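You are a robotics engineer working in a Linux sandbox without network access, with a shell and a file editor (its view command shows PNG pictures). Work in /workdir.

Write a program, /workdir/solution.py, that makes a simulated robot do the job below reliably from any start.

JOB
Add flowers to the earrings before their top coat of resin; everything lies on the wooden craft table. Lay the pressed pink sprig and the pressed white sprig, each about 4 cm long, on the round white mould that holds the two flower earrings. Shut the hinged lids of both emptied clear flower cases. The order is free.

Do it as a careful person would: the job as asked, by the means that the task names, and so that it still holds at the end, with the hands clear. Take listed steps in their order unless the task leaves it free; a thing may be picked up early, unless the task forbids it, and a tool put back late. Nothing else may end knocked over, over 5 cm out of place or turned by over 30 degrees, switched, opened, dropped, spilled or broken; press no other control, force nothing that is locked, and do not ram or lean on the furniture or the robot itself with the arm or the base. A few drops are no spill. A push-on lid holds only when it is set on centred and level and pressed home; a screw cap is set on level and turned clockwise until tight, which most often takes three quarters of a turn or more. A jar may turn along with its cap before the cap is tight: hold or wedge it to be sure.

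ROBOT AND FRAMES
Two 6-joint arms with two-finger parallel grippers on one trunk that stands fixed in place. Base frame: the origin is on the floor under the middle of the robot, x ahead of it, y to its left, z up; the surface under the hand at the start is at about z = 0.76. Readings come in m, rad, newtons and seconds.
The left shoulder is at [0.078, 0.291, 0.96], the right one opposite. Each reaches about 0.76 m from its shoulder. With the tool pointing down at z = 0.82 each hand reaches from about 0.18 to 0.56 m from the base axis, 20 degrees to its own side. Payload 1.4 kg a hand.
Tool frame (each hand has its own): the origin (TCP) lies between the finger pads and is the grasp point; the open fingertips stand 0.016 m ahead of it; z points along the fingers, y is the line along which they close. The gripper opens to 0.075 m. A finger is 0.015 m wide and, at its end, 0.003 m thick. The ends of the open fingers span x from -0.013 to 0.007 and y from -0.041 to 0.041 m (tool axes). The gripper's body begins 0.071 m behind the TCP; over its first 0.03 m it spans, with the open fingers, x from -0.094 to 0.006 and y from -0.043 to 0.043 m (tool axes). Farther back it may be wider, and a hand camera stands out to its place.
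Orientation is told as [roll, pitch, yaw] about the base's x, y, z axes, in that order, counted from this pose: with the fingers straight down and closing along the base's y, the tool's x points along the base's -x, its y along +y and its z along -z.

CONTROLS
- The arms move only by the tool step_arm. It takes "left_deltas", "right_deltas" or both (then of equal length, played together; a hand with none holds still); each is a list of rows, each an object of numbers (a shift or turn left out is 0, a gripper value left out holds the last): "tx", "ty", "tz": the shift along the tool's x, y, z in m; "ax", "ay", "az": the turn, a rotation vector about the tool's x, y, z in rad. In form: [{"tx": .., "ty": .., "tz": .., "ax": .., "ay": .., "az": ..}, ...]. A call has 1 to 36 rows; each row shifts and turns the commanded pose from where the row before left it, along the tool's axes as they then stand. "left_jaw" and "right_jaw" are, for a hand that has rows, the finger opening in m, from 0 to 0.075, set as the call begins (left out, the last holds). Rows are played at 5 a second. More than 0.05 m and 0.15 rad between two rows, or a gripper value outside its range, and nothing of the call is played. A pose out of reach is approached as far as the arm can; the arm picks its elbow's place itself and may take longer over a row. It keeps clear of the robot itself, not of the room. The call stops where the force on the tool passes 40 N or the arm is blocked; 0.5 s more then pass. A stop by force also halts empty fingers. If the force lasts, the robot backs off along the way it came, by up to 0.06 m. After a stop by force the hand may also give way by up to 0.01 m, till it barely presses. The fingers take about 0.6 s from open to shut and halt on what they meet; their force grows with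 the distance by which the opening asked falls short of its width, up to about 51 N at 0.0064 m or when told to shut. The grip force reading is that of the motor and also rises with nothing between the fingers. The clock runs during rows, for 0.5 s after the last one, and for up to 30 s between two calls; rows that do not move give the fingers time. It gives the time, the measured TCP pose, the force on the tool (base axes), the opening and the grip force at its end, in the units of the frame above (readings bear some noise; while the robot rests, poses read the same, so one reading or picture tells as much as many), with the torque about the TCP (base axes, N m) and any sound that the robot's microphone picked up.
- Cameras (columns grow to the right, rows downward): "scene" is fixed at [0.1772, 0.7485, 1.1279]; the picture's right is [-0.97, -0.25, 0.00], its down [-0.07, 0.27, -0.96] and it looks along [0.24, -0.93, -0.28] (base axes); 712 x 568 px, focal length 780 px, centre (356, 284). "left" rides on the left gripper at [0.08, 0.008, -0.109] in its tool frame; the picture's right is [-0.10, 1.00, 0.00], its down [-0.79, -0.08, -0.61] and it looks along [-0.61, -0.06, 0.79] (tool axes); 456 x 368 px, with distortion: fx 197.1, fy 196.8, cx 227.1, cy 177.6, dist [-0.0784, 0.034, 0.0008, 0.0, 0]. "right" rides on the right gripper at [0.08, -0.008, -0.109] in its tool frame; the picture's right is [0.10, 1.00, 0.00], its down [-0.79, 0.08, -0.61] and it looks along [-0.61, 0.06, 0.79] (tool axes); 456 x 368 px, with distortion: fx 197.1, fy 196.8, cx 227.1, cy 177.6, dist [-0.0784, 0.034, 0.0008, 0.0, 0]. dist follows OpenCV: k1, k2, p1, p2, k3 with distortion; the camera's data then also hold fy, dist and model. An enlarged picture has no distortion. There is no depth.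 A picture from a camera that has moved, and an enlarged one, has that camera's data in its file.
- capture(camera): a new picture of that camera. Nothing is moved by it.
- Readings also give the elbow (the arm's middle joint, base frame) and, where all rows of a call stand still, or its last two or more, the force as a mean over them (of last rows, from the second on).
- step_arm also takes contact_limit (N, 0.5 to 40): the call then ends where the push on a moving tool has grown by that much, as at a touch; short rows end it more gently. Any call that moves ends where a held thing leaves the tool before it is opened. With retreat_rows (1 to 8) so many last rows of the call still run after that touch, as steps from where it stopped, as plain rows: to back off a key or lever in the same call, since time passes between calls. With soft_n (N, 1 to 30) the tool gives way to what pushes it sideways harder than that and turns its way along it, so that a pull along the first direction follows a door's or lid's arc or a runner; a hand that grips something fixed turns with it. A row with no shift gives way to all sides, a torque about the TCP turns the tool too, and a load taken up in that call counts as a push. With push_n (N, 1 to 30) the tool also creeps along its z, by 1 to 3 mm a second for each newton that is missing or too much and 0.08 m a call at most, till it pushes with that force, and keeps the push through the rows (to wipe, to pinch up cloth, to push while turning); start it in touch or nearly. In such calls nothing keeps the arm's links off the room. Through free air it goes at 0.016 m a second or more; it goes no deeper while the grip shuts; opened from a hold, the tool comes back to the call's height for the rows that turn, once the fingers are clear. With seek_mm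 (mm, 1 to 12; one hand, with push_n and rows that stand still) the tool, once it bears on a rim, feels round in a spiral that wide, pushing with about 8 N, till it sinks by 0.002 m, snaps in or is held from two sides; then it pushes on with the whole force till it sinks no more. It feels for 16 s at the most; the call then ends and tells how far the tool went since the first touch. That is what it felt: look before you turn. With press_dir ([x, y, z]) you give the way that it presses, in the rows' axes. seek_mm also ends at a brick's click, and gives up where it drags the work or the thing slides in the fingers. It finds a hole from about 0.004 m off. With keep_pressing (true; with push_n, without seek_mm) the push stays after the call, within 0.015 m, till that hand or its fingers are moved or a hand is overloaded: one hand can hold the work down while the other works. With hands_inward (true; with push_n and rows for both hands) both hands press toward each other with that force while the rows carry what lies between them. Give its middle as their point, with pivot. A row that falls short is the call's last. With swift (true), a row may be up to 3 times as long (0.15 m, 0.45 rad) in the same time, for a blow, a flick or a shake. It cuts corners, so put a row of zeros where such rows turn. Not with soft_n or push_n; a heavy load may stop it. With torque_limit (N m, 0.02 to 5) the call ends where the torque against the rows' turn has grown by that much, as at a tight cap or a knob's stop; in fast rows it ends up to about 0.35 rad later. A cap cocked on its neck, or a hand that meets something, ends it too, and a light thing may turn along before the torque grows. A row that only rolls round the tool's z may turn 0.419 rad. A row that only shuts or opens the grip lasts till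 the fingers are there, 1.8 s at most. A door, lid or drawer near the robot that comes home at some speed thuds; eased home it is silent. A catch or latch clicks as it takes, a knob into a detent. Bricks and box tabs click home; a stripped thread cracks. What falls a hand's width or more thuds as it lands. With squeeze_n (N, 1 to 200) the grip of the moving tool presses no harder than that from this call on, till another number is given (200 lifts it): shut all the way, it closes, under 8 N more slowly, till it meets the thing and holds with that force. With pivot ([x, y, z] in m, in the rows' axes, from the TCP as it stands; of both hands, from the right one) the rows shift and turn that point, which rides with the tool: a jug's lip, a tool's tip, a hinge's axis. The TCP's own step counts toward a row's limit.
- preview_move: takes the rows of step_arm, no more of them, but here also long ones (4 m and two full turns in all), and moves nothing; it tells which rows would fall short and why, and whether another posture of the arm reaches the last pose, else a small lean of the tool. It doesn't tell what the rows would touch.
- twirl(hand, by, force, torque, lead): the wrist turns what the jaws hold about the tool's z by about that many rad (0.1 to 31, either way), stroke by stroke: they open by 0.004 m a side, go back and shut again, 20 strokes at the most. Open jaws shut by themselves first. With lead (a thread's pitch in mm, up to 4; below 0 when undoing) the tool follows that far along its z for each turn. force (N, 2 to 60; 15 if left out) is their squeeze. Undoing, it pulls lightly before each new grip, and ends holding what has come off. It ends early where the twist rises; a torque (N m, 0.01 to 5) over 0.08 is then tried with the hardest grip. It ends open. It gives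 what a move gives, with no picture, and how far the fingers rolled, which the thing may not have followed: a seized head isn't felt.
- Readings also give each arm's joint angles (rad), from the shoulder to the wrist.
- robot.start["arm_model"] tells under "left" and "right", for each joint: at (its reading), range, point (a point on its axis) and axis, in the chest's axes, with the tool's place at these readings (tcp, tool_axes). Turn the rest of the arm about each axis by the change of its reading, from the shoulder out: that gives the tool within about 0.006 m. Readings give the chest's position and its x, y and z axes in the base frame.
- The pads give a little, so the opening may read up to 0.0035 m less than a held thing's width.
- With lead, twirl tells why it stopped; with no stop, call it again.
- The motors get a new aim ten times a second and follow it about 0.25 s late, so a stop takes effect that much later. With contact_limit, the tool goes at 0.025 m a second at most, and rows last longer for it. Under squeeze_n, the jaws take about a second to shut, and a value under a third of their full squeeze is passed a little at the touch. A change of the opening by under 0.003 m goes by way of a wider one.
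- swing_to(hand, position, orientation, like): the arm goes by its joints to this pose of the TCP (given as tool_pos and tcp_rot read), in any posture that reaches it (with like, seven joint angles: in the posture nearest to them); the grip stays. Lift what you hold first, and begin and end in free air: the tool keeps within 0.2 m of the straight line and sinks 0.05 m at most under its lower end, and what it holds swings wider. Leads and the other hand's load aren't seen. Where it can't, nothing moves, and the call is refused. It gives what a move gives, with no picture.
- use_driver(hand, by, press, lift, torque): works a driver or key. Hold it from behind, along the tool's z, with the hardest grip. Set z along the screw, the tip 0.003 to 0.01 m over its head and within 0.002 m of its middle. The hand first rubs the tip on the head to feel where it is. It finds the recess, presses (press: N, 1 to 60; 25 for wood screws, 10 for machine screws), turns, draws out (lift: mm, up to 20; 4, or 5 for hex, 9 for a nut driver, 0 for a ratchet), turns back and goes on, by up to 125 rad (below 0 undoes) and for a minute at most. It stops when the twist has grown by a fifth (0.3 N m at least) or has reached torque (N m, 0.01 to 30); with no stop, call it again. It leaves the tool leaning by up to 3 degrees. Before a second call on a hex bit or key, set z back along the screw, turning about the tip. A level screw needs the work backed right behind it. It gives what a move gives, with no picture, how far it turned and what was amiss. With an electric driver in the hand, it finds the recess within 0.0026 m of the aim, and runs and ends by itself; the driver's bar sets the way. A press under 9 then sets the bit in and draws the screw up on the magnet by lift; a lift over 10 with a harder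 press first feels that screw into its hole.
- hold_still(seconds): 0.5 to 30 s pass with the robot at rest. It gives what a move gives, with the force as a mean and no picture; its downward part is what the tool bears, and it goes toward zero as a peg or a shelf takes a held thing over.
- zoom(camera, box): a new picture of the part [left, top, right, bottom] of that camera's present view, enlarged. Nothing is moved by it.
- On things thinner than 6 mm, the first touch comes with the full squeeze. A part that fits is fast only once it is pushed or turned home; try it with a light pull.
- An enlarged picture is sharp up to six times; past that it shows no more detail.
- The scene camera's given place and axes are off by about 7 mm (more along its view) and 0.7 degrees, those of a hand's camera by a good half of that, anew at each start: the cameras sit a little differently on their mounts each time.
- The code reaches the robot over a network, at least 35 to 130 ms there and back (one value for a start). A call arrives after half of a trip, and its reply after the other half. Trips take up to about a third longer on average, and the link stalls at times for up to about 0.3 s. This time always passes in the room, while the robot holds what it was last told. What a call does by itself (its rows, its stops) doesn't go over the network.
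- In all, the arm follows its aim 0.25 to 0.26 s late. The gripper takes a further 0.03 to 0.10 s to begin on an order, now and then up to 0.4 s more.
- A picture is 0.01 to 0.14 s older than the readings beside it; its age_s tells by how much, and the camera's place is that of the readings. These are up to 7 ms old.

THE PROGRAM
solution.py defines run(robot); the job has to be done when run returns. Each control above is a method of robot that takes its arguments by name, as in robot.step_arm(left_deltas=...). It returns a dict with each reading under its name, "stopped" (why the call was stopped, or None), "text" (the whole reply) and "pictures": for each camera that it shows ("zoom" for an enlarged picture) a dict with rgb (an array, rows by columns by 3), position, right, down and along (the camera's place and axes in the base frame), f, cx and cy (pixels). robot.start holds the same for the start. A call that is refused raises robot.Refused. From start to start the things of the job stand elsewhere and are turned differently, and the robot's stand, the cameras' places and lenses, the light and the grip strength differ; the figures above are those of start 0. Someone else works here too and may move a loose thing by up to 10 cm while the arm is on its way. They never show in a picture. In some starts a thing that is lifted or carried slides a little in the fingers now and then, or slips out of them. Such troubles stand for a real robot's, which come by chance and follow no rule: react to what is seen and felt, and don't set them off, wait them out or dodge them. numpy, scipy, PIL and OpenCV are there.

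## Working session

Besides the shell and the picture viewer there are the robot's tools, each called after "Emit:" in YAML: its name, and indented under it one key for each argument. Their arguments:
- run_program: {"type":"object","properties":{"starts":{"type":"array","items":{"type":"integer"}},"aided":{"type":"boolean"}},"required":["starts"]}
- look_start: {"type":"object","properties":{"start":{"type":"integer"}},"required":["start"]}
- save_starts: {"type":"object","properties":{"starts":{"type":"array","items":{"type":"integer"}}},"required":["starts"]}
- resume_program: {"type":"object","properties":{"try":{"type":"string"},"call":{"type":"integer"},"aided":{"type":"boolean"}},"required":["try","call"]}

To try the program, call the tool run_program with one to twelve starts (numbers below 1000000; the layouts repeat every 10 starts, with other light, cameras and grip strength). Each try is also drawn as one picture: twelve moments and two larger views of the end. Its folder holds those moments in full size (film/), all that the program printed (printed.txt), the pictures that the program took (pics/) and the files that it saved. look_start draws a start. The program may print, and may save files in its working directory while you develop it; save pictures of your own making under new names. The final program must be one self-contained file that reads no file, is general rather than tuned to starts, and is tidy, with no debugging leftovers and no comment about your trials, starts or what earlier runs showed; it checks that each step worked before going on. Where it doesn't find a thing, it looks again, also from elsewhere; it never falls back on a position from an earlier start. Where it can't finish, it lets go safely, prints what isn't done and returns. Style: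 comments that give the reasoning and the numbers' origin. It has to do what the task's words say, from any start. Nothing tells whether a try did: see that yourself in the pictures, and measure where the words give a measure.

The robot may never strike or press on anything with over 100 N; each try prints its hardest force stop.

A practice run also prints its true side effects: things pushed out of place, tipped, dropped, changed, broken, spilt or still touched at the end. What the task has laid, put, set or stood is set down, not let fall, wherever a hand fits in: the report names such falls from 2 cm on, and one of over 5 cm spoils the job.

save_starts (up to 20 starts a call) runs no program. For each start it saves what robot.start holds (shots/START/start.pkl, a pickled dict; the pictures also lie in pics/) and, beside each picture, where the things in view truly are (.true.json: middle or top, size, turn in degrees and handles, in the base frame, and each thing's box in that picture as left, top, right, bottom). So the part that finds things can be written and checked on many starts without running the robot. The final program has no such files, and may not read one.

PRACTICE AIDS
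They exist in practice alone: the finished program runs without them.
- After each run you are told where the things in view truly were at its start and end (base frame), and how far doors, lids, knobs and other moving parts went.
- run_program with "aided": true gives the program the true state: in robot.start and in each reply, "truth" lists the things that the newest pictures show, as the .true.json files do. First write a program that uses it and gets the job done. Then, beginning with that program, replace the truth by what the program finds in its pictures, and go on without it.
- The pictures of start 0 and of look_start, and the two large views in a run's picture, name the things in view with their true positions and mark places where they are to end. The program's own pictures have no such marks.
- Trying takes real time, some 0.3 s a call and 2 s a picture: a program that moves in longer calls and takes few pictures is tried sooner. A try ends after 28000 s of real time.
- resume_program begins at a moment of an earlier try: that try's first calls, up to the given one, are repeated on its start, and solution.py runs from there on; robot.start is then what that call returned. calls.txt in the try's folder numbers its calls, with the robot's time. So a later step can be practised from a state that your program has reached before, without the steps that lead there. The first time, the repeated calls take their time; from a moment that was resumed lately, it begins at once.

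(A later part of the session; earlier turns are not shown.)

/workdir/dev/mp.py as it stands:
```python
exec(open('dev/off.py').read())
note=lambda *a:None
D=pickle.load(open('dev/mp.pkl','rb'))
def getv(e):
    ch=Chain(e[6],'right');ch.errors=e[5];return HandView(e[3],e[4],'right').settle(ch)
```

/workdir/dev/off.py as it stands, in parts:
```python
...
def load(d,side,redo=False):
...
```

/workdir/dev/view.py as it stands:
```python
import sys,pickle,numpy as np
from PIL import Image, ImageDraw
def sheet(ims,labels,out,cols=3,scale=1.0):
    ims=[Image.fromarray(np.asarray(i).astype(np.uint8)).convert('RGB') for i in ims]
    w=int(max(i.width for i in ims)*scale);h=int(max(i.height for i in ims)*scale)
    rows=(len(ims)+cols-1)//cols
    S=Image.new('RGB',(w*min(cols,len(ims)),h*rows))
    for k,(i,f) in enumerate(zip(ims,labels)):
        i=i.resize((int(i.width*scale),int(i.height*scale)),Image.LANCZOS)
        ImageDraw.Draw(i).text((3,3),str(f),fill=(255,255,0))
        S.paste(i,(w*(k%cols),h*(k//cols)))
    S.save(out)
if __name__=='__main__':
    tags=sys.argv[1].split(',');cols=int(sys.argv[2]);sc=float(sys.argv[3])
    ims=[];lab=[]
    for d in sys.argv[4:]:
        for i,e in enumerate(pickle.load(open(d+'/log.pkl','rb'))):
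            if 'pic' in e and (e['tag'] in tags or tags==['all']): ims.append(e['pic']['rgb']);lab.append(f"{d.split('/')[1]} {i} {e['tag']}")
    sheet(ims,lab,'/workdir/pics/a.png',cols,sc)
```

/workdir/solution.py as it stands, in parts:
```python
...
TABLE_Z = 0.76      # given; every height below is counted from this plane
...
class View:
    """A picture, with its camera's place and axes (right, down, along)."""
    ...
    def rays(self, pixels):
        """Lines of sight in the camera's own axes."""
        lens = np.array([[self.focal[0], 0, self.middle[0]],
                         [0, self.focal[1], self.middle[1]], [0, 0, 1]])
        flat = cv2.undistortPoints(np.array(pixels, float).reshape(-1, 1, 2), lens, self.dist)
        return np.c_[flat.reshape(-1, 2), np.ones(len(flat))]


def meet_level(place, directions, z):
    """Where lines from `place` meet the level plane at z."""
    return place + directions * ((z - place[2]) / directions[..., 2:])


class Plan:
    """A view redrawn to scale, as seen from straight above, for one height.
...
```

View /workdir/pics/a.png

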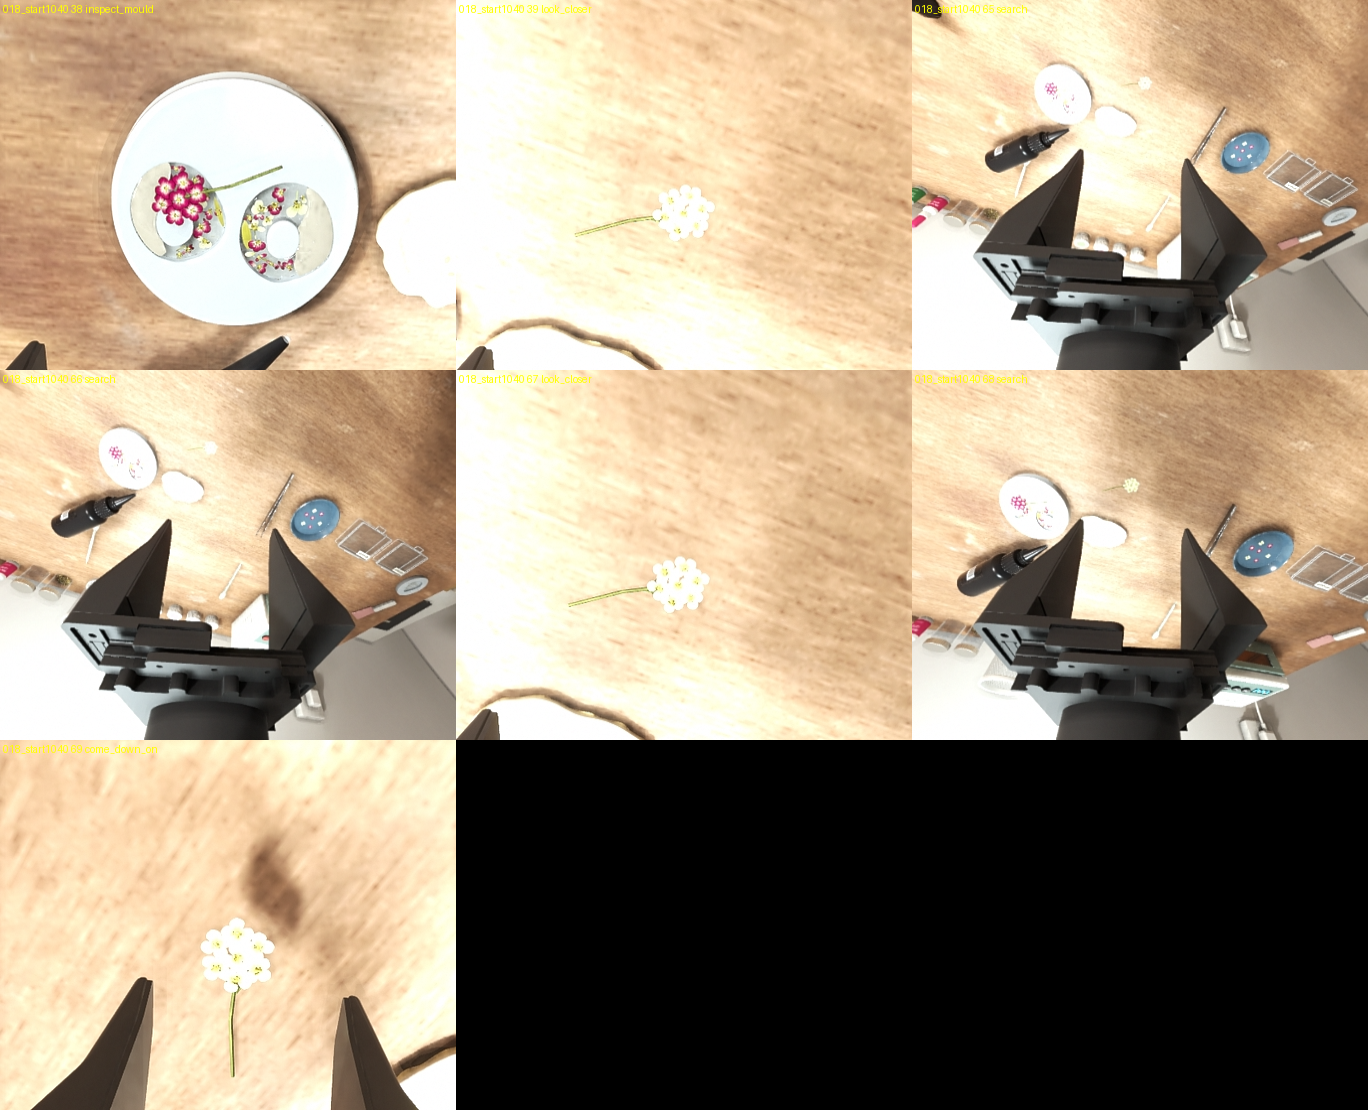

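```bash
cd /workdir; cat dev/off.py; echo ----; cat dev/t17.py; echo ----; cat > dev/t18.py <<'E'
import sys,pickle,glob
sys.path.insert(0,'dev');sys.path.insert(0,'.')
import numpy as np, cv2
import solution as S
from solution import *
# brightness of a zoom against the whole picture taken right after from the same pose
for d in sorted(glob.glob('runs/018_*')):
    L=pickle.load(open(d+'/log.pkl','rb'))
    out=[]
    for i in range(1,len(L)-1):
        if L[i]['tag']=='look_closer' and L[i+1]['tag']=='search':
            a,b=View(L[i]['pic']),View(L[i+1]['pic'])
            s=a.rays([[a.rgb.shape[1]/2,a.rgb.shape[0]/2]])[0]@a.axes.T
            c=meet_level(a.place,s,TABLE_Z)
            pa,pb=Plan(a,c,0.04,0.001),Plan(b,c,0.04,0.001)
            out.append((i,int(np.median(pa.rgb[...,2])),int(np.median(pb.rgb[...,2])),int(b.rgb.mean()),round((pa.rgb[...,0]>250).mean(),2)))
    print(d,out)
E
python3 dev/t18.py
```

```text
import sys,pickle,glob,time,os
sys.path.insert(0,'/workdir/dev')
from view import sheet
def note(*a): print(*a)
for f in sorted(glob.glob('/workdir/src/[ab]_*.py')): exec(compile(open(f).read(),f,'exec'))
np.set_printoptions(precision=4,suppress=True,linewidth=200)
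def truth_of(L):
    T={}
    for e in L:
        for t in (e.get('truth') or e['r'].get('truth') or []): T[(t['name'],tuple(t['centre']))]=t
    return list(T.values())
def load(d,side,redo=False):
    L=pickle.load(open(d+'/log.pkl','rb'));ch=Chain(L[0]['r'],side)
    V=[(e['tag'],HandView(e['pic'],e['r'],side).settle(ch)) for e in L if e.get('cam')==side]
    fn=f'{d}/cal_{side}.npy'
    if redo or not os.path.exists(fn):
        t=time.time();ok=calibrate(ch,[v for t_,v in V if t_=='ba'],[v for t_,v in V if t_=='tips'][0]);np.save(fn,ch.errors);print(d,side,ok,round(time.time()-t,1))
    ch.errors=np.load(fn)
    for t,v in V:v.settle(ch)
    return ch,V,truth_of(L)
----
exec(open('dev/mp.py').read());exec(open('dev/oldfind.py').read())
N=[]
def note(*a): N.append(a)
R=[];X=[]
for e in D:
    if e[2] not in('look_closer','come_down_on'): continue
    v=getv(e)
    c=meet_level(v.place,v.rays([[v.rgb.shape[1]/2,v.rgb.shape[0]/2]])[0]@v.axes.T,TABLE_Z+0.001)
    for col in('pink','white'):
        o=old_find(v,c,col,0.02);N.clear();n=find_sprig(v,c,col,0.025)
        if o and n: R.append((col=='pink',e[2]=='look_closer',*((n.place-o.place)@np.c_[heading(o.stem),heading(o.stem+np.pi/2)]*1000),np.degrees(wrap(n.stem-o.stem)),N[-1][3],N[-1][5]))
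        elif o or n: X.append((e[0],e[1],col,'old' if o else 'new',[(a[3],a[5]) for a in N]))
R=np.array(R)
for a in(0,1):
    for b in(0,1):
        S=R[(R[:,0]==a)&(R[:,1]==b),2:];print(a,b,len(S),'mean',S.mean(0).round(3),'min',S.min(0).round(3),'max',S.max(0).round(3))
for x in X: print(x)
M={}
for e in D:
    if e[2] not in('inspect','see_mould') or e[4]['right_width']<0.05: continue
    v=getv(e);c=mould_candidates(v)
    if not c: continue
    t=''
    for col in('pink','white'):
        N.clear();n=find_sprig(v,c[0][1].place+SPRIG_HEIGHT*UP,col,0.065)
        if n: t+=col[0].upper() if apart(n.place,c[0][1].place)<0.04 else col[0]
        if len(N)>bool(n): t+='?'
    M.setdefault(e[0],[]).append(t or '-')
for k in M: print(k,' '.join(M[k]))
----
runs/018_start10049 [(32, 152, 145, 136, np.float64(0.0)), (39, 135, 137, 116, np.float64(0.0))]
runs/018_start1040 [(32, 184, 188, 173, np.float64(0.61)), (39, 194, 146, 162, np.float64(0.77)), (41, 190, 191, 185, np.float64(0.84)), (43, 185, 131, 138, np.float64(0.5)), (45, 185, 145, 183, np.float64(0.58)), (53, 188, 191, 185, np.float64(0.82)), (55, 182, 132, 174, np.float64(0.59)), (57, 169, 128, 135, np.float64(0.28)), (59, 144, 110, 115, np.float64(0.02)), (67, 186, 149, 162, np.float64(0.65))]
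runs/018_start2041 [(32, 141, 105, 91, np.float64(0.0)), (38, 139, 119, 124, np.float64(0.0))]
runs/018_start3042 [(32, 144, 125, 131, np.float64(0.01)), (38, 143, 119, 132, np.float64(0.16)), (45, 145, 123, 126, np.float64(0.0)), (47, 140, 131, 130, np.float64(0.01))]
runs/018_start4043 [(32, 139, 110, 115, np.float64(0.01)), (39, 121, 110, 105, np.float64(0.0))]
runs/018_start5044 [(32, 146, 114, 129, np.float64(0.08)), (39, 157, 114, 106, np.float64(0.04))]
runs/018_start6045 [(32, 150, 127, 132, np.float64(0.05)), (39, 144, 109, 144, np.float64(0.31))]
runs/018_start7046 [(32, 163, 139, 128, np.float64(0.17)), (39, 170, 149, 144, np.float64(0.3))]
runs/018_start8047 [(32, 118, 96, 108, np.float64(0.0)), (39, 113, 120, 132, np.float64(0.0))]
runs/018_start9048 [(32, 146, 125, 123, np.float64(0.01)), (39, 149, 116, 121, np.float64(0.04)), (45, 136, 116, 123, np.float64(0.0)), (47, 135, 123, 133, np.float64(0.0))]
```

Emit:
save_starts:
  starts: [500,501,502,503,504,505,506,507,508,509,510,511,512,513,514,515,516,517,518,519]

```text
shots/500: start.pkl, pics/000_scene.true.json, pics/000_right.true.json, pics/000_left.true.json
shots/501: start.pkl, pics/000_scene.true.json, pics/000_right.true.json, pics/000_left.true.json
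shots/502: start.pkl, pics/000_scene.true.json, pics/000_right.true.json, pics/000_left.true.json
shots/503: start.pkl, pics/000_scene.true.json, pics/000_right.true.json, pics/000_left.true.json
shots/504: start.pkl, pics/000_scene.true.json, pics/000_right.true.json, pics/000_left.true.json
shots/505: start.pkl, pics/000_scene.true.json, pics/000_right.true.json, pics/000_left.true.json
shots/506: start.pkl, pics/000_scene.true.json, pics/000_right.true.json, pics/000_left.true.json
shots/507: start.pkl, pics/000_scene.true.json, pics/000_right.true.json, pics/000_left.true.json
shots/508: start.pkl, pics/000_scene.true.json, pics/000_right.true.json, pics/000_left.true.json
shots/509: start.pkl, pics/000_scene.true.json, pics/000_right.true.json, pics/000_left.true.json
shots/510: start.pkl, pics/000_scene.true.json, pics/000_right.true.json, pics/000_left.true.json
shots/511: start.pkl, pics/000_scene.true.json, pics/000_right.true.json, pics/000_left.true.json
shots/512: start.pkl, pics/000_scene.true.json, pics/000_right.true.json, pics/000_left.true.json
shots/513: start.pkl, pics/000_scene.true.json, pics/000_right.true.json, pics/000_left.true.json
shots/514: start.pkl, pics/000_scene.true.json, pics/000_right.true.json, pics/000_left.true.json
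shots/515: start.pkl, pics/000_scene.true.json, pics/000_right.true.json, pics/000_left.true.json
shots/516: start.pkl, pics/000_scene.true.json, pics/000_right.true.json, pics/000_left.true.json
shots/517: start.pkl, pics/000_scene.true.json, pics/000_right.true.json, pics/000_left.true.json
shots/518: start.pkl, pics/000_scene.true.json, pics/000_right.true.json, pics/000_left.true.json
shots/519: start.pkl, pics/000_scene.true.json, pics/000_right.true.json, pics/000_left.true.json
```

Emit:
save_starts:
  starts: [520,521,522,523,524,525,526,527,528,529,530,531,532,533,534,535,536,537,538,539]

```text
shots/520: start.pkl, pics/000_scene.true.json, pics/000_right.true.json, pics/000_left.true.json
shots/521: start.pkl, pics/000_scene.true.json, pics/000_right.true.json, pics/000_left.true.json
shots/522: start.pkl, pics/000_scene.true.json, pics/000_right.true.json, pics/000_left.true.json
shots/523: start.pkl, pics/000_scene.true.json, pics/000_right.true.json, pics/000_left.true.json
shots/524: start.pkl, pics/000_scene.true.json, pics/000_right.true.json, pics/000_left.true.json
shots/525: start.pkl, pics/000_scene.true.json, pics/000_right.true.json, pics/000_left.true.json
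shots/526: start.pkl, pics/000_scene.true.json, pics/000_right.true.json, pics/000_left.true.json
shots/527: start.pkl, pics/000_scene.true.json, pics/000_right.true.json, pics/000_left.true.json
shots/528: start.pkl, pics/000_scene.true.json, pics/000_right.true.json, pics/000_left.true.json
shots/529: start.pkl, pics/000_scene.true.json, pics/000_right.true.json, pics/000_left.true.json
shots/530: start.pkl, pics/000_scene.true.json, pics/000_right.true.json, pics/000_left.true.json
shots/531: start.pkl, pics/000_scene.true.json, pics/000_right.true.json, pics/000_left.true.json
shots/532: start.pkl, pics/000_scene.true.json, pics/000_right.true.json, pics/000_left.true.json
shots/533: start.pkl, pics/000_scene.true.json, pics/000_right.true.json, pics/000_left.true.json
shots/534: start.pkl, pics/000_scene.true.json, pics/000_right.true.json, pics/000_left.true.json
shots/535: start.pkl, pics/000_scene.true.json, pics/000_right.true.json, pics/000_left.true.json
shots/536: start.pkl, pics/000_scene.true.json, pics/000_right.true.json, pics/000_left.true.json
shots/537: start.pkl, pics/000_scene.true.json, pics/000_right.true.json, pics/000_left.true.json
shots/538: start.pkl, pics/000_scene.true.json, pics/000_right.true.json, pics/000_left.true.json
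shots/539: start.pkl, pics/000_scene.true.json, pics/000_right.true.json, pics/000_left.true.json
```

Emit:
save_starts:
  starts: [540,541,542,543,544,545,546,547,548,549,550,551,552,553,554,555,556,557,558,559]

```text
shots/540: start.pkl, pics/000_scene.true.json, pics/000_right.true.json, pics/000_left.true.json
shots/541: start.pkl, pics/000_scene.true.json, pics/000_right.true.json, pics/000_left.true.json
shots/542: start.pkl, pics/000_scene.true.json, pics/000_right.true.json, pics/000_left.true.json
shots/543: start.pkl, pics/000_scene.true.json, pics/000_right.true.json, pics/000_left.true.json
shots/544: start.pkl, pics/000_scene.true.json, pics/000_right.true.json, pics/000_left.true.json
shots/545: start.pkl, pics/000_scene.true.json, pics/000_right.true.json, pics/000_left.true.json
shots/546: start.pkl, pics/000_scene.true.json, pics/000_right.true.json, pics/000_left.true.json
shots/547: start.pkl, pics/000_scene.true.json, pics/000_right.true.json, pics/000_left.true.json
shots/548: start.pkl, pics/000_scene.true.json, pics/000_right.true.json, pics/000_left.true.json
shots/549: start.pkl, pics/000_scene.true.json, pics/000_right.true.json, pics/000_left.true.json
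shots/550: start.pkl, pics/000_scene.true.json, pics/000_right.true.json, pics/000_left.true.json
shots/551: start.pkl, pics/000_scene.true.json, pics/000_right.true.json, pics/000_left.true.json
shots/552: start.pkl, pics/000_scene.true.json, pics/000_right.true.json, pics/000_left.true.json
shots/553: start.pkl, pics/000_scene.true.json, pics/000_right.true.json, pics/000_left.true.json
shots/554: start.pkl, pics/000_scene.true.json, pics/000_right.true.json, pics/000_left.true.json
shots/555: start.pkl, pics/000_scene.true.json, pics/000_right.true.json, pics/000_left.true.json
shots/556: start.pkl, pics/000_scene.true.json, pics/000_right.true.json, pics/000_left.true.json
shots/557: start.pkl, pics/000_scene.true.json, pics/000_right.true.json, pics/000_left.true.json
shots/558: start.pkl, pics/000_scene.true.json, pics/000_right.true.json, pics/000_left.true.json
shots/559: start.pkl, pics/000_scene.true.json, pics/000_right.true.json, pics/000_left.true.json
```

Emit:
save_starts:
  starts: [560,561,562,563,564,565,566,567,568,569,570,571,572,573,574,575,576,577,578,579]

```text
shots/560: start.pkl, pics/000_scene.true.json, pics/000_right.true.json, pics/000_left.true.json
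shots/561: start.pkl, pics/000_scene.true.json, pics/000_right.true.json, pics/000_left.true.json
shots/562: start.pkl, pics/000_scene.true.json, pics/000_right.true.json, pics/000_left.true.json
shots/563: start.pkl, pics/000_scene.true.json, pics/000_right.true.json, pics/000_left.true.json
shots/564: start.pkl, pics/000_scene.true.json, pics/000_right.true.json, pics/000_left.true.json
shots/565: start.pkl, pics/000_scene.true.json, pics/000_right.true.json, pics/000_left.true.json
shots/566: start.pkl, pics/000_scene.true.json, pics/000_right.true.json, pics/000_left.true.json
shots/567: start.pkl, pics/000_scene.true.json, pics/000_right.true.json, pics/000_left.true.json
shots/568: start.pkl, pics/000_scene.true.json, pics/000_right.true.json, pics/000_left.true.json
shots/569: start.pkl, pics/000_scene.true.json, pics/000_right.true.json, pics/000_left.true.json
shots/570: start.pkl, pics/000_scene.true.json, pics/000_right.true.json, pics/000_left.true.json
shots/571: start.pkl, pics/000_scene.true.json, pics/000_right.true.json, pics/000_left.true.json
shots/572: start.pkl, pics/000_scene.true.json, pics/000_right.true.json, pics/000_left.true.json
shots/573: start.pkl, pics/000_scene.true.json, pics/000_right.true.json, pics/000_left.true.json
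shots/574: start.pkl, pics/000_scene.true.json, pics/000_right.true.json, pics/000_left.true.json
shots/575: start.pkl, pics/000_scene.true.json, pics/000_right.true.json, pics/000_left.true.json
shots/576: start.pkl, pics/000_scene.true.json, pics/000_right.true.json, pics/000_left.true.json
shots/577: start.pkl, pics/000_scene.true.json, pics/000_right.true.json, pics/000_left.true.json
shots/578: start.pkl, pics/000_scene.true.json, pics/000_right.true.json, pics/000_left.true.json
shots/579: start.pkl, pics/000_scene.true.json, pics/000_right.true.json, pics/000_left.true.json
```

Emit:
save_starts:
  starts: [580,581,582,583,584,585,586,587,588,589,590,591,592,593,594,595,596,597,598,599]

```text
shots/580: start.pkl, pics/000_scene.true.json, pics/000_right.true.json, pics/000_left.true.json
shots/581: start.pkl, pics/000_scene.true.json, pics/000_right.true.json, pics/000_left.true.json
shots/582: start.pkl, pics/000_scene.true.json, pics/000_right.true.json, pics/000_left.true.json
shots/583: start.pkl, pics/000_scene.true.json, pics/000_right.true.json, pics/000_left.true.json
shots/584: start.pkl, pics/000_scene.true.json, pics/000_right.true.json, pics/000_left.true.json
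shots/585: start.pkl, pics/000_scene.true.json, pics/000_right.true.json, pics/000_left.true.json
shots/586: start.pkl, pics/000_scene.true.json, pics/000_right.true.json, pics/000_left.true.json
shots/587: start.pkl, pics/000_scene.true.json, pics/000_right.true.json, pics/000_left.true.json
shots/588: start.pkl, pics/000_scene.true.json, pics/000_right.true.json, pics/000_left.true.json
shots/589: start.pkl, pics/000_scene.true.json, pics/000_right.true.json, pics/000_left.true.json
shots/590: start.pkl, pics/000_scene.true.json, pics/000_right.true.json, pics/000_left.true.json
shots/591: start.pkl, pics/000_scene.true.json, pics/000_right.true.json, pics/000_left.true.json
shots/592: start.pkl, pics/000_scene.true.json, pics/000_right.true.json, pics/000_left.true.json
shots/593: start.pkl, pics/000_scene.true.json, pics/000_right.true.json, pics/000_left.true.json
shots/594: start.pkl, pics/000_scene.true.json, pics/000_right.true.json, pics/000_left.true.json
shots/595: start.pkl, pics/000_scene.true.json, pics/000_right.true.json, pics/000_left.true.json
shots/596: start.pkl, pics/000_scene.true.json, pics/000_right.true.json, pics/000_left.true.json
shots/597: start.pkl, pics/000_scene.true.json, pics/000_right.true.json, pics/000_left.true.json
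shots/598: start.pkl, pics/000_scene.true.json, pics/000_right.true.json, pics/000_left.true.json
shots/599: start.pkl, pics/000_scene.true.json, pics/000_right.true.json, pics/000_left.true.json
```

```bash
cd /workdir; cat > dev/t19.py <<'E'
import pickle,glob,numpy as np,cv2
R=[]
def st(s,name):
    row=[name]
    for c in('right','left'):
        im=np.array(s['pictures'][c]['rgb'])[20:150,120:340].astype(np.float32)
        m=np.median(im.reshape(-1,3),0)
        g=im.mean(2);noise=np.median(np.abs(g-cv2.medianBlur(g,3)))+np.mean(np.abs(g-cv2.medianBlur(g,3)))
        row+=[m.astype(int),round(float((im[...,0]>250).mean()),2),round(float(noise),1)]
    R.append(row)
for f in glob.glob('shots/5??/start.pkl'): st(pickle.load(open(f,'rb')),f.split('/')[1])
seen=set()
for d in sorted(glob.glob('runs/01[0-8]_*')):
    n=d.split('start')[1]
    if n in seen: continue
    try: st(pickle.load(open(d+'/log.pkl','rb'))[0]['r'],'*'+n);seen.add(n)
    except Exception as e: pass
print(len(R))
for name,key in dict(rbright=lambda r:r[1].sum(),lbright=lambda r:r[4].sum(),rwarm=lambda r:r[1][0]/r[1][2],lwarm=lambda r:r[4][0]/r[4][2],rnoise=lambda r:r[3]/r[1][1],lnoise=lambda r:r[6]/r[4][1]).items():
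    S=sorted(R,key=key);k=1 if name[0]=='r' else 4
    print(name,'low',[(r[0],*map(int,r[k]),r[k+2]) for r in S[:4]]);print('   high',[(r[0],*map(int,r[k]),r[k+1],r[k+2]) for r in S[-7:]])
E
python3 dev/t19.py
```

```text
133
rbright low [('516', 150, 115, 83, 4.9), ('504', 156, 124, 97, 1.4), ('510', 163, 129, 96, 2.6), ('*0', 154, 130, 104, 0.9)]
   high [('*34', 242, 186, 139, 0.23, 3.3), ('509', 233, 190, 147, 0.1, 2.6), ('545', 250, 195, 141, 0.48, 2.3), ('532', 241, 195, 160, 0.28, 1.6), ('*1040', 236, 201, 162, 0.19, 4.9), ('542', 242, 200, 164, 0.29, 2.7), ('570', 244, 201, 162, 0.35, 1.9)]
lbright low [('*1', 113, 87, 63, 3.4), ('507', 120, 84, 60, 3.5), ('545', 119, 87, 59, 2.4), ('554', 114, 87, 65, 2.3)]
   high [('*37', 186, 143, 99, 0.0, 4.2), ('*9048', 186, 141, 101, 0.0, 2.6), ('572', 180, 141, 108, 0.0, 2.5), ('503', 186, 140, 104, 0.0, 2.7), ('518', 194, 151, 111, 0.0, 1.5), ('594', 195, 155, 114, 0.09, 1.6), ('*3', 213, 171, 128, 0.03, 4.2)]
rwarm low [('523', 201, 179, 156, 1.7), ('526', 213, 189, 163, 4.2), ('564', 163, 149, 124, 2.5), ('546', 185, 164, 134, 5.1)]
   high [('*25', 206, 160, 116, 0.0, 1.8), ('501', 233, 179, 131, 0.14, 1.6), ('587', 205, 155, 115, 0.0, 1.5), ('555', 225, 171, 126, 0.01, 4.2), ('560', 197, 153, 110, 0.0, 4.7), ('516', 150, 115, 83, 0.0, 4.9), ('538', 199, 142, 94, 0.0, 2.5)]
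lwarm low [('590', 160, 133, 106, 1.7), ('510', 148, 124, 97, 2.7), ('*27', 133, 110, 87, 1.1), ('523', 163, 131, 104, 1.8)]
   high [('541', 143, 101, 70, 0.0, 1.9), ('544', 126, 88, 61, 0.0, 4.0), ('560', 162, 116, 78, 0.0, 1.9), ('501', 158, 112, 76, 0.0, 2.8), ('558', 132, 94, 62, 0.0, 2.3), ('557', 161, 111, 75, 0.0, 3.3), ('534', 138, 95, 64, 0.0, 1.1)]
rnoise low [('586', 208, 170, 127, 1.1), ('533', 204, 165, 131, 1.1), ('*5044', 205, 165, 128, 1.1), ('554', 167, 145, 109, 1.0)]
   high [('*10049', 215, 184, 151, 0.01, 6.3), ('*32', 165, 138, 107, 0.0, 4.9), ('*7046', 215, 180, 145, 0.01, 6.4), ('556', 197, 166, 132, 0.0, 6.4), ('558', 194, 153, 113, 0.0, 6.0), ('550', 179, 141, 114, 0.0, 5.6), ('516', 150, 115, 83, 0.0, 4.9)]
lnoise low [('546', 165, 125, 89, 1.0), ('573', 172, 124, 85, 1.0), ('*33', 159, 122, 91, 1.0), ('599', 153, 120, 88, 1.0)]
   high [('519', 131, 96, 72, 0.0, 4.3), ('544', 126, 88, 61, 0.0, 4.0), ('*35', 141, 105, 79, 0.0, 4.8), ('569', 126, 91, 64, 0.0, 4.2), ('*20', 149, 113, 82, 0.0, 5.3), ('*34', 138, 100, 73, 0.0, 4.7), ('504', 165, 122, 93, 0.0, 5.8)]
```

Emit:
run_program:
  starts: [570,542,532,545,509,523,526,564,516,544,504,538]

```text
start 570: the program ran to its end; ended at 161 s after 130 calls; force stops 0; side effects: none; picture: runs/024_start570/film.png
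truly, at the start (base frame, m): pressed sprig middle [0.289, -0.282, 0.761], turned -4.0 degrees; round silicone mould middle [0.5, -0.3, 0.765], turned -90.0 degrees; pressed sprig middle [0.441, -0.214, 0.761], turned 122.0 degrees; pink flower case lid middle [0.49, 0.105, 0.803], turned to 110.0 degrees (shut 0.0, open 125.0); white flower case lid middle [0.485, 0.205, 0.803], turned to 110.0 degrees (shut 0.0, open 125.0); white flower case middle [0.445, 0.205, 0.767], turned -90.0 degrees; pink flower case middle [0.45, 0.105, 0.767], turned -90.0 degrees; teardrop mould middle [0.48, 0.31, 0.764], turned -90.0 degrees; flower dish middle [0.455, -0.005, 0.767], turned -90.0 degrees; tweezers middle [0.47, -0.078, 0.764], turned 7.0 degrees; tweezer leaf middle [0.461, -0.074, 0.764], turned to -0.0 degrees (shut 0.0, open 5.0); silicone spatula middle [0.581, 0.317, 0.764], turned -20.0 degrees; agate palette middle [0.507, -0.219, 0.763], turned -90.0 degrees; flower earring middle [0.505, -0.282, 0.769], turned -90.0 degrees; flower earring middle [0.502, -0.318, 0.769], turned -90.0 degrees; thirty second key middle [0.698, 0.132, 0.847], slid to -0.0 (shut 0.0, open 0.002)
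truly, at the end (base frame, m): pressed sprig middle [0.493, -0.312, 0.772], turned -30.0 degrees; round silicone mould middle [0.5, -0.3, 0.765], turned -90.0 degrees; pressed sprig middle [0.505, -0.287, 0.772], turned 168.0 degrees; pink flower case lid middle [0.443, 0.103, 0.775], turned to -0.0 degrees (shut 0.0, open 125.0); white flower case lid middle [0.44, 0.205, 0.775], turned to -0.0 degrees (shut 0.0, open 125.0); white flower case middle [0.441, 0.205, 0.767], turned -90.0 degrees; teardrop mould middle [0.48, 0.31, 0.764], turned -90.0 degrees; flower earring middle [0.502, -0.318, 0.769], turned -90.0 degrees; flower earring middle [0.505, -0.282, 0.769], turned -90.0 degrees; pointed cap middle [0.47, -0.465, 0.784], turned -90.0 degrees; agate palette middle [0.507, -0.219, 0.763], turned -90.0 degrees; pink flower case middle [0.444, 0.103, 0.767], turned -90.0 degrees; nozzle collar middle [0.565, -0.301, 0.779], turned 48.0 degrees; silicone spatula middle [0.581, 0.317, 0.764], turned -20.0 degrees; tweezers middle [0.47, -0.078, 0.764], turned 7.0 degrees; tweezer leaf middle [0.461, -0.074, 0.764], turned to -0.0 degrees (shut 0.0, open 5.0)
truly, parts that move: pink flower case lid turns from 0 (shut) to 125 (open) degrees: 110 at the start, -0 to 110 on the way, -0 at the end; white flower case lid turns from 0 (shut) to 125 (open) degrees: 110 at the start, -0 to 110 on the way, -0 at the end; tweezer leaf turns from 0 (shut) to 5 (open) degrees: -0 at the start, -0 to -0 on the way, -0 at the end; thirty second key slides from 0 (shut) to 2 (open) mm: -0 at the start, -0 to -0 on the way, -0 at the end; sixty second key slides from 0 (shut) to 2 (open) mm: -0 at the start, -0 to -0 on the way, -0 at the end; two minute key slides from 0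 (shut) to 2 (open) mm: -0 at the start, -0 to -0 on the way, -0 at the end; lamp drawer slides from 0 (shut) to 125 (open) mm: 0 at the start, 0 to 0 on the way, 0 at the end; stop key slides from 0 (shut) to 2 (open) mm: -0 at the start, -0 to -0 on the way, -0 at the end
Done.

start 542: the program ran to its end; ended at 163 s after 128 calls; force stops 0; side effects: none; picture: runs/024_start542/film.png
truly, at the start (base frame, m): pressed sprig middle [0.317, -0.283, 0.761], turned -140.0 degrees; round silicone mould middle [0.5, -0.3, 0.765], turned -90.0 degrees; pressed sprig middle [0.361, -0.273, 0.761], turned 5.0 degrees; pink flower case lid middle [0.49, 0.105, 0.803], turned to 110.0 degrees (shut 0.0, open 125.0); white flower case lid middle [0.485, 0.205, 0.803], turned to 110.0 degrees (shut 0.0, open 125.0); tweezers middle [0.47, -0.078, 0.764], turned 7.0 degrees; tweezer leaf middle [0.461, -0.074, 0.764], turned to -0.0 degrees (shut 0.0, open 5.0); agate palette middle [0.507, -0.219, 0.763], turned -90.0 degrees; flower earring middle [0.505, -0.282, 0.769], turned -90.0 degrees; flower earring middle [0.502, -0.318, 0.769], turned -90.0 degrees; flower dish middle [0.455, -0.005, 0.767], turned -90.0 degrees; white flower case middle [0.445, 0.205, 0.767], turned -90.0 degrees; pink flower case middle [0.45, 0.105, 0.767], turned -90.0 degrees; nozzle collar middle [0.565, -0.301, 0.779], turned 48.0 degrees; teardrop mould middle [0.48, 0.31, 0.764], turned -90.0 degrees; pointed cap middle [0.47, -0.465, 0.784], turned -90.0 degrees
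truly, at the end (base frame, m): pressed sprig middle [0.5, -0.287, 0.772], turned -178.0 degrees; round silicone mould middle [0.5, -0.3, 0.765], turned -90.0 degrees; pressed sprig middle [0.5, -0.313, 0.772], turned 1.0 degrees; pink flower case lid middle [0.444, 0.104, 0.775], turned to -0.0 degrees (shut 0.0, open 125.0); white flower case lid middle [0.438, 0.205, 0.775], turned to -0.0 degrees (shut 0.0, open 125.0); white flower case middle [0.439, 0.205, 0.767], turned -90.0 degrees; flower earring middle [0.502, -0.318, 0.769], turned -90.0 degrees; flower earring middle [0.505, -0.282, 0.769], turned -90.0 degrees; teardrop mould middle [0.48, 0.31, 0.764], turned -90.0 degrees; pointed cap middle [0.47, -0.465, 0.784], turned -90.0 degrees; agate palette middle [0.507, -0.219, 0.763], turned -90.0 degrees; nozzle collar middle [0.565, -0.301, 0.779], turned 48.0 degrees; pink flower case middle [0.445, 0.104, 0.767], turned -90.0 degrees; tweezers middle [0.47, -0.078, 0.764], turned 7.0 degrees; finished ring middle [0.465, -0.557, 0.765], turned -70.0 degrees; tweezer leaf middle [0.461, -0.074, 0.764], turned to -0.0 degrees (shut 0.0, open 5.0)
truly, parts that move: pink flower case lid turns from 0 (shut) to 125 (open) degrees: 110 at the start, -0 to 110 on the way, -0 at the end; white flower case lid turns from 0 (shut) to 125 (open) degrees: 110 at the start, -0 to 110 on the way, -0 at the end; tweezer leaf turns from 0 (shut) to 5 (open) degrees: -0 at the start, -0 to -0 on the way, -0 at the end; thirty second key slides from 0 (shut) to 2 (open) mm: -0 at the start, -0 to -0 on the way, -0 at the end; lamp drawer slides from 0 (shut) to 125 (open) mm: 0 at the start, 0 to 0 on the way, 0 at the end
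Done.

start 532: the program ran to its end; ended at 160 s after 129 calls; force stops 0; side effects: none; picture: runs/024_start532/film.png
truly, at the start (base frame, m): pressed sprig middle [0.317, -0.283, 0.761], turned -140.0 degrees; round silicone mould middle [0.5, -0.3, 0.765], turned -90.0 degrees; pressed sprig middle [0.361, -0.273, 0.761], turned 5.0 degrees; pink flower case lid middle [0.49, 0.105, 0.803], turned to 110.0 degrees (shut 0.0, open 125.0); white flower case lid middle [0.485, 0.205, 0.803], turned to 110.0 degrees (shut 0.0, open 125.0); white flower case middle [0.445, 0.205, 0.767], turned -90.0 degrees; pink flower case middle [0.45, 0.105, 0.767], turned -90.0 degrees; tweezers middle [0.47, -0.078, 0.764], turned 7.0 degrees; tweezer leaf middle [0.461, -0.074, 0.764], turned to -0.0 degrees (shut 0.0, open 5.0); agate palette middle [0.507, -0.219, 0.763], turned -90.0 degrees; flower earring middle [0.505, -0.282, 0.769], turned -90.0 degrees; flower dish middle [0.455, -0.005, 0.767], turned -90.0 degrees; flower earring middle [0.502, -0.318, 0.769], turned -90.0 degrees; teardrop mould middle [0.48, 0.31, 0.764], turned -90.0 degrees; nozzle collar middle [0.565, -0.301, 0.779], turned 48.0 degrees; silicone spatula middle [0.581, 0.317, 0.764], turned -20.0 degrees
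truly, at the end (base frame, m): pressed sprig middle [0.491, -0.283, 0.772], turned -157.0 degrees; round silicone mould middle [0.501, -0.3, 0.765], turned -91.0 degrees; pressed sprig middle [0.501, -0.315, 0.772], turned 2.0 degrees; pink flower case lid middle [0.444, 0.104, 0.775], turned to -0.0 degrees (shut 0.0, open 125.0); white flower case lid middle [0.441, 0.205, 0.775], turned to -0.0 degrees (shut 0.0, open 125.0); flower earring middle [0.502, -0.318, 0.769], turned -91.0 degrees; white flower case middle [0.442, 0.205, 0.767], turned -90.0 degrees; flower earring middle [0.505, -0.282, 0.769], turned -91.0 degrees; teardrop mould middle [0.48, 0.31, 0.764], turned -90.0 degrees; pointed cap middle [0.47, -0.465, 0.784], turned -90.0 degrees; agate palette middle [0.507, -0.219, 0.763], turned -90.0 degrees; nozzle collar middle [0.565, -0.301, 0.779], turned 48.0 degrees; pink flower case middle [0.445, 0.104, 0.767], turned -90.0 degrees; tweezers middle [0.47, -0.078, 0.764], turned 7.0 degrees; tweezer leaf middle [0.461, -0.074, 0.764], turned to -0.0 degrees (shut 0.0, open 5.0); finished ring middle [0.465, -0.557, 0.765], turned -70.0 degrees
truly, parts that move: pink flower case lid turns from 0 (shut) to 125 (open) degrees: 110 at the start, -0 to 110 on the way, -0 at the end; white flower case lid turns from 0 (shut) to 125 (open) degrees: 110 at the start, -0 to 110 on the way, -0 at the end; tweezer leaf turns from 0 (shut) to 5 (open) degrees: -0 at the start, -0 to -0 on the way, -0 at the end; thirty second key slides from 0 (shut) to 2 (open) mm: -0 at the start, -0 to -0 on the way, -0 at the end; sixty second key slides from 0 (shut) to 2 (open) mm: -0 at the start, -0 to -0 on the way, -0 at the end; two minute key slides from 0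 (shut) to 2 (open) mm: -0 at the start, -0 to -0 on the way, -0 at the end; lamp drawer slides from 0 (shut) to 125 (open) mm: 0 at the start, 0 to 0 on the way, 0 at the end; stop key slides from 0 (shut) to 2 (open) mm: -0 at the start, -0 to -0 on the way, -0 at the end
Done.

start 545: the program ran to its end; ended at 217 s after 172 calls; force stops 0; side effects: none; picture: runs/024_start545/film.png
truly, at the start (base frame, m): pressed sprig middle [0.415, -0.008, 0.761], turned -43.0 degrees; round silicone mould middle [0.55, -0.25, 0.765], turned -90.0 degrees; pressed sprig middle [0.468, -0.242, 0.761], turned -81.0 degrees; pink flower case lid middle [0.54, 0.155, 0.803], turned to 110.0 degrees (shut 0.0, open 125.0); white flower case lid middle [0.535, 0.255, 0.803], turned to 110.0 degrees (shut 0.0, open 125.0); tweezers middle [0.52, -0.028, 0.764], turned 7.0 degrees; tweezer leaf middle [0.511, -0.024, 0.764], turned to -0.0 degrees (shut 0.0, open 5.0); white flower case middle [0.495, 0.255, 0.767], turned -90.0 degrees; flower dish middle [0.505, 0.045, 0.767], turned -90.0 degrees; agate palette middle [0.557, -0.169, 0.763], turned -90.0 degrees; pink flower case middle [0.5, 0.155, 0.767], turned -90.0 degrees; flower earring middle [0.555, -0.232, 0.769], turned -90.0 degrees; flower earring middle [0.552, -0.268, 0.769], turned -90.0 degrees; teardrop mould middle [0.53, 0.36, 0.764], turned -90.0 degrees; nozzle collar middle [0.615, -0.251, 0.779], turned 48.0 degrees; pointed cap middle [0.52, -0.415, 0.784], turned -90.0 degrees
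truly, at the end (base frame, m): pressed sprig middle [0.565, -0.246, 0.772], turned 117.0 degrees; round silicone mould middle [0.551, -0.25, 0.765], turned -90.0 degrees; pressed sprig middle [0.535, -0.253, 0.772], turned -88.0 degrees; pink flower case lid middle [0.491, 0.156, 0.775], turned to -0.0 degrees (shut 0.0, open 125.0); white flower case lid middle [0.489, 0.254, 0.775], turned to -0.0 degrees (shut 0.0, open 125.0); white flower case middle [0.49, 0.254, 0.767], turned -91.0 degrees; pointed cap middle [0.52, -0.415, 0.784], turned -90.0 degrees; teardrop mould middle [0.53, 0.36, 0.764], turned -90.0 degrees; flower earring middle [0.552, -0.268, 0.769], turned -90.0 degrees; pink flower case middle [0.492, 0.156, 0.767], turned -89.0 degrees; flower earring middle [0.555, -0.232, 0.769], turned -89.0 degrees; finished ring middle [0.515, -0.507, 0.765], turned -70.0 degrees; agate palette middle [0.557, -0.169, 0.763], turned -90.0 degrees; trinket dish middle [0.515, -0.525, 0.767], turned -90.0 degrees; finished ring middle [0.514, -0.542, 0.765], turned -10.0 degrees; nozzle collar middle [0.615, -0.251, 0.779], turned 48.0 degrees
truly, parts that move: pink flower case lid turns from 0 (shut) to 125 (open) degrees: 110 at the start, -0 to 110 on the way, -0 at the end; white flower case lid turns from 0 (shut) to 125 (open) degrees: 110 at the start, -0 to 110 on the way, -0 at the end; tweezer leaf turns from 0 (shut) to 5 (open) degrees: -0 at the start, -0 to -0 on the way, -0 at the end; lamp drawer slides from 0 (shut) to 125 (open) mm: 0 at the start, 0 to 0 on the way, 0 at the end; thirty second key slides from 0 (shut) to 2 (open) mm: -0 at the start, -0 to -0 on the way, -0 at the end; sixty second key slides from 0 (shut) to 2 (open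) mm: -0 at the start, -0 to -0 on the way, -0 at the end; two minute key slides from 0 (shut) to 2 (open) mm: -0 at the start, -0 to -0 on the way, -0 at the end; stop key slides from 0 (shut) to 2 (open) mm: -0 at the start, -0 to -0 on the way, -0 at the end
Done.

start 509: the program ran to its end; ended at 200 s after 150 calls; force stops 0; side effects: none; picture: runs/024_start509/film.png
truly, at the start (base frame, m): pressed sprig middle [0.401, -0.273, 0.761], turned 150.0 degrees; round silicone mould middle [0.55, -0.25, 0.765], turned -90.0 degrees; pressed sprig middle [0.254, -0.178, 0.761], turned -1.0 degrees; pink flower case lid middle [0.54, 0.155, 0.803], turned to 110.0 degrees (shut 0.0, open 125.0); white flower case lid middle [0.535, 0.255, 0.803], turned to 110.0 degrees (shut 0.0, open 125.0); white flower case middle [0.495, 0.255, 0.767], turned -90.0 degrees; pink flower case middle [0.5, 0.155, 0.767], turned -90.0 degrees; tweezers middle [0.52, -0.028, 0.764], turned 7.0 degrees; tweezer leaf middle [0.511, -0.024, 0.764], turned to -0.0 degrees (shut 0.0, open 5.0); flower dish middle [0.505, 0.045, 0.767], turned -90.0 degrees; teardrop mould middle [0.53, 0.36, 0.764], turned -90.0 degrees; agate palette middle [0.557, -0.169, 0.763], turned -90.0 degrees; flower earring middle [0.555, -0.232, 0.769], turned -90.0 degrees; flower earring middle [0.552, -0.268, 0.769], turned -90.0 degrees; silicone spatula middle [0.631, 0.367, 0.764], turned -20.0 degrees; thirty second key middle [0.748, 0.182, 0.847], slid to -0.0 (shut 0.0, open 0.002)
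truly, at the end (base frame, m): pressed sprig middle [0.537, -0.253, 0.772], turned 119.0 degrees; round silicone mould middle [0.552, -0.249, 0.765], turned -91.0 degrees; pressed sprig middle [0.565, -0.248, 0.772], turned -97.0 degrees; pink flower case lid middle [0.492, 0.155, 0.775], turned to -0.0 degrees (shut 0.0, open 125.0); white flower case lid middle [0.49, 0.255, 0.775], turned to -0.0 degrees (shut 0.0, open 125.0); white flower case middle [0.491, 0.255, 0.767], turned -90.0 degrees; pointed cap middle [0.52, -0.415, 0.784], turned -90.0 degrees; teardrop mould middle [0.53, 0.36, 0.764], turned -90.0 degrees; flower earring middle [0.553, -0.267, 0.769], turned -91.0 degrees; pink flower case middle [0.493, 0.154, 0.767], turned -90.0 degrees; flower earring middle [0.557, -0.232, 0.769], turned -91.0 degrees; trinket dish middle [0.515, -0.525, 0.767], turned -90.0 degrees; agate palette middle [0.557, -0.169, 0.763], turned -90.0 degrees; finished ring middle [0.515, -0.542, 0.765], turned -10.0 degrees; nozzle collar middle [0.615, -0.251, 0.779], turned 48.0 degrees; silicone spatula middle [0.631, 0.367, 0.764], turned -20.0 degrees
truly, parts that move: pink flower case lid turns from 0 (shut) to 125 (open) degrees: 110 at the start, -0 to 110 on the way, -0 at the end; white flower case lid turns from 0 (shut) to 125 (open) degrees: 110 at the start, -0 to 110 on the way, -0 at the end; tweezer leaf turns from 0 (shut) to 5 (open) degrees: -0 at the start, -0 to -0 on the way, -0 at the end; thirty second key slides from 0 (shut) to 2 (open) mm: -0 at the start, -0 to -0 on the way, -0 at the end; sixty second key slides from 0 (shut) to 2 (open) mm: -0 at the start, -0 to -0 on the way, -0 at the end; two minute key slides from 0 (shut) to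 2 (open) mm: -0 at the start, -0 to -0 on the way, -0 at the end; lamp drawer slides from 0 (shut) to 125 (open) mm: 0 at the start, 0 to 0 on the way, 0 at the end; stop key slides from 0 (shut) to 2 (open) mm: -0 at the start, -0 to -0 on the way, -0 at the end
Done.

start 523: the program ran to its end; ended at 229 s after 185 calls; force stops 0; side effects: none; picture: runs/024_start523/film.png
truly, at the start (base frame, m): pressed sprig middle [0.384, -0.294, 0.761], turned 103.0 degrees; round silicone mould middle [0.5, -0.35, 0.765], turned -90.0 degrees; pressed sprig middle [0.271, -0.189, 0.761], turned 137.0 degrees; pink flower case lid middle [0.49, 0.055, 0.803], turned to 110.0 degrees (shut 0.0, open 125.0); white flower case lid middle [0.485, 0.155, 0.803], turned to 110.0 degrees (shut 0.0, open 125.0); tweezers middle [0.47, -0.128, 0.764], turned 7.0 degrees; tweezer leaf middle [0.461, -0.124, 0.764], turned to -0.0 degrees (shut 0.0, open 5.0); flower dish middle [0.455, -0.055, 0.767], turned -90.0 degrees; pink flower case middle [0.45, 0.055, 0.767], turned -90.0 degrees; white flower case middle [0.445, 0.155, 0.767], turned -90.0 degrees; agate palette middle [0.507, -0.269, 0.763], turned -90.0 degrees; flower earring middle [0.505, -0.332, 0.769], turned -90.0 degrees; teardrop mould middle [0.48, 0.26, 0.764], turned -90.0 degrees; flower earring middle [0.502, -0.368, 0.769], turned -90.0 degrees; nozzle collar middle [0.565, -0.351, 0.779], turned 48.0 degrees; stir stick middle [0.66, -0.105, 0.762], turned 6.0 degrees
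truly, at the end (base frame, m): pressed sprig middle [0.503, -0.365, 0.772], turned -155.0 degrees; round silicone mould middle [0.5, -0.35, 0.765], turned -90.0 degrees; pressed sprig middle [0.502, -0.338, 0.772], turned 176.0 degrees; pink flower case lid middle [0.444, 0.055, 0.775], turned to -0.0 degrees (shut 0.0, open 125.0); white flower case lid middle [0.439, 0.155, 0.775], turned to -0.0 degrees (shut 0.0, open 125.0); flower earring middle [0.505, -0.332, 0.769], turned -90.0 degrees; flower earring middle [0.502, -0.368, 0.769], turned -90.0 degrees; teardrop mould middle [0.48, 0.26, 0.764], turned -90.0 degrees; agate palette middle [0.507, -0.269, 0.763], turned -90.0 degrees; white flower case middle [0.441, 0.155, 0.767], turned -90.0 degrees; pointed cap middle [0.47, -0.515, 0.784], turned -90.0 degrees; tweezers middle [0.47, -0.128, 0.764], turned 7.0 degrees; tweezer leaf middle [0.461, -0.124, 0.764], turned to -0.0 degrees (shut 0.0, open 5.0); nozzle collar middle [0.565, -0.351, 0.779], turned 48.0 degrees; silicone spatula middle [0.581, 0.267, 0.764], turned -20.0 degrees; flower dish middle [0.455, -0.055, 0.767], turned -90.0 degrees
truly, parts that move: pink flower case lid turns from 0 (shut) to 125 (open) degrees: 110 at the start, -0 to 110 on the way, -0 at the end; white flower case lid turns from 0 (shut) to 125 (open) degrees: 110 at the start, -0 to 110 on the way, -0 at the end; tweezer leaf turns from 0 (shut) to 5 (open) degrees: -0 at the start, -0 to -0 on the way, -0 at the end; two minute key slides from 0 (shut) to 2 (open) mm: -0 at the start, -0 to -0 on the way, -0 at the end; thirty second key slides from 0 (shut) to 2 (open) mm: -0 at the start, -0 to -0 on the way, -0 at the end; sixty second key slides from 0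 (shut) to 2 (open) mm: -0 at the start, -0 to -0 on the way, -0 at the end; stop key slides from 0 (shut) to 2 (open) mm: -0 at the start, -0 to -0 on the way, -0 at the end; lamp drawer slides from 0 (shut) to 125 (open) mm: 0 at the start, 0 to 0 on the way, 0 at the end
Done.

start 526: the program ran to its end; ended at 178 s after 128 calls; force stops 0; side effects: none; picture: runs/024_start526/film.png
truly, at the start (base frame, m): pressed sprig middle [0.297, -0.184, 0.761], turned 72.0 degrees; round silicone mould middle [0.55, -0.3, 0.765], turned -90.0 degrees; pressed sprig middle [0.378, -0.285, 0.761], turned -101.0 degrees; pink flower case lid middle [0.54, 0.105, 0.803], turned to 110.0 degrees (shut 0.0, open 125.0); white flower case lid middle [0.535, 0.205, 0.803], turned to 110.0 degrees (shut 0.0, open 125.0); tweezers middle [0.52, -0.078, 0.764], turned 7.0 degrees; tweezer leaf middle [0.511, -0.074, 0.764], turned to -0.0 degrees (shut 0.0, open 5.0); agate palette middle [0.557, -0.219, 0.763], turned -90.0 degrees; flower earring middle [0.555, -0.282, 0.769], turned -90.0 degrees; flower dish middle [0.505, -0.005, 0.767], turned -90.0 degrees; flower earring middle [0.552, -0.318, 0.769], turned -90.0 degrees; white flower case middle [0.495, 0.205, 0.767], turned -90.0 degrees; pink flower case middle [0.5, 0.105, 0.767], turned -90.0 degrees; nozzle collar middle [0.615, -0.301, 0.779], turned 48.0 degrees; pointed cap middle [0.52, -0.465, 0.784], turned -90.0 degrees; teardrop mould middle [0.53, 0.31, 0.764], turned -90.0 degrees
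truly, at the end (base frame, m): pressed sprig middle [0.539, -0.302, 0.772], turned -87.0 degrees; round silicone mould middle [0.551, -0.3, 0.765], turned -89.0 degrees; pressed sprig middle [0.562, -0.296, 0.772], turned -77.0 degrees; pink flower case lid middle [0.494, 0.105, 0.775], turned to -0.0 degrees (shut 0.0, open 125.0); white flower case lid middle [0.49, 0.205, 0.775], turned to -0.0 degrees (shut 0.0, open 125.0); white flower case middle [0.491, 0.205, 0.767], turned -90.0 degrees; teardrop mould middle [0.53, 0.31, 0.764], turned -90.0 degrees; flower earring middle [0.553, -0.318, 0.769], turned -89.0 degrees; flower earring middle [0.556, -0.282, 0.769], turned -88.0 degrees; pointed cap middle [0.52, -0.465, 0.784], turned -90.0 degrees; agate palette middle [0.557, -0.219, 0.763], turned -90.0 degrees; pink flower case middle [0.495, 0.105, 0.767], turned -89.0 degrees; tweezers middle [0.52, -0.078, 0.764], turned 7.0 degrees; tweezer leaf middle [0.511, -0.074, 0.764], turned to -0.0 degrees (shut 0.0, open 5.0); nozzle collar middle [0.615, -0.301, 0.779], turned 48.0 degrees; finished ring middle [0.515, -0.557, 0.765], turned -70.0 degrees
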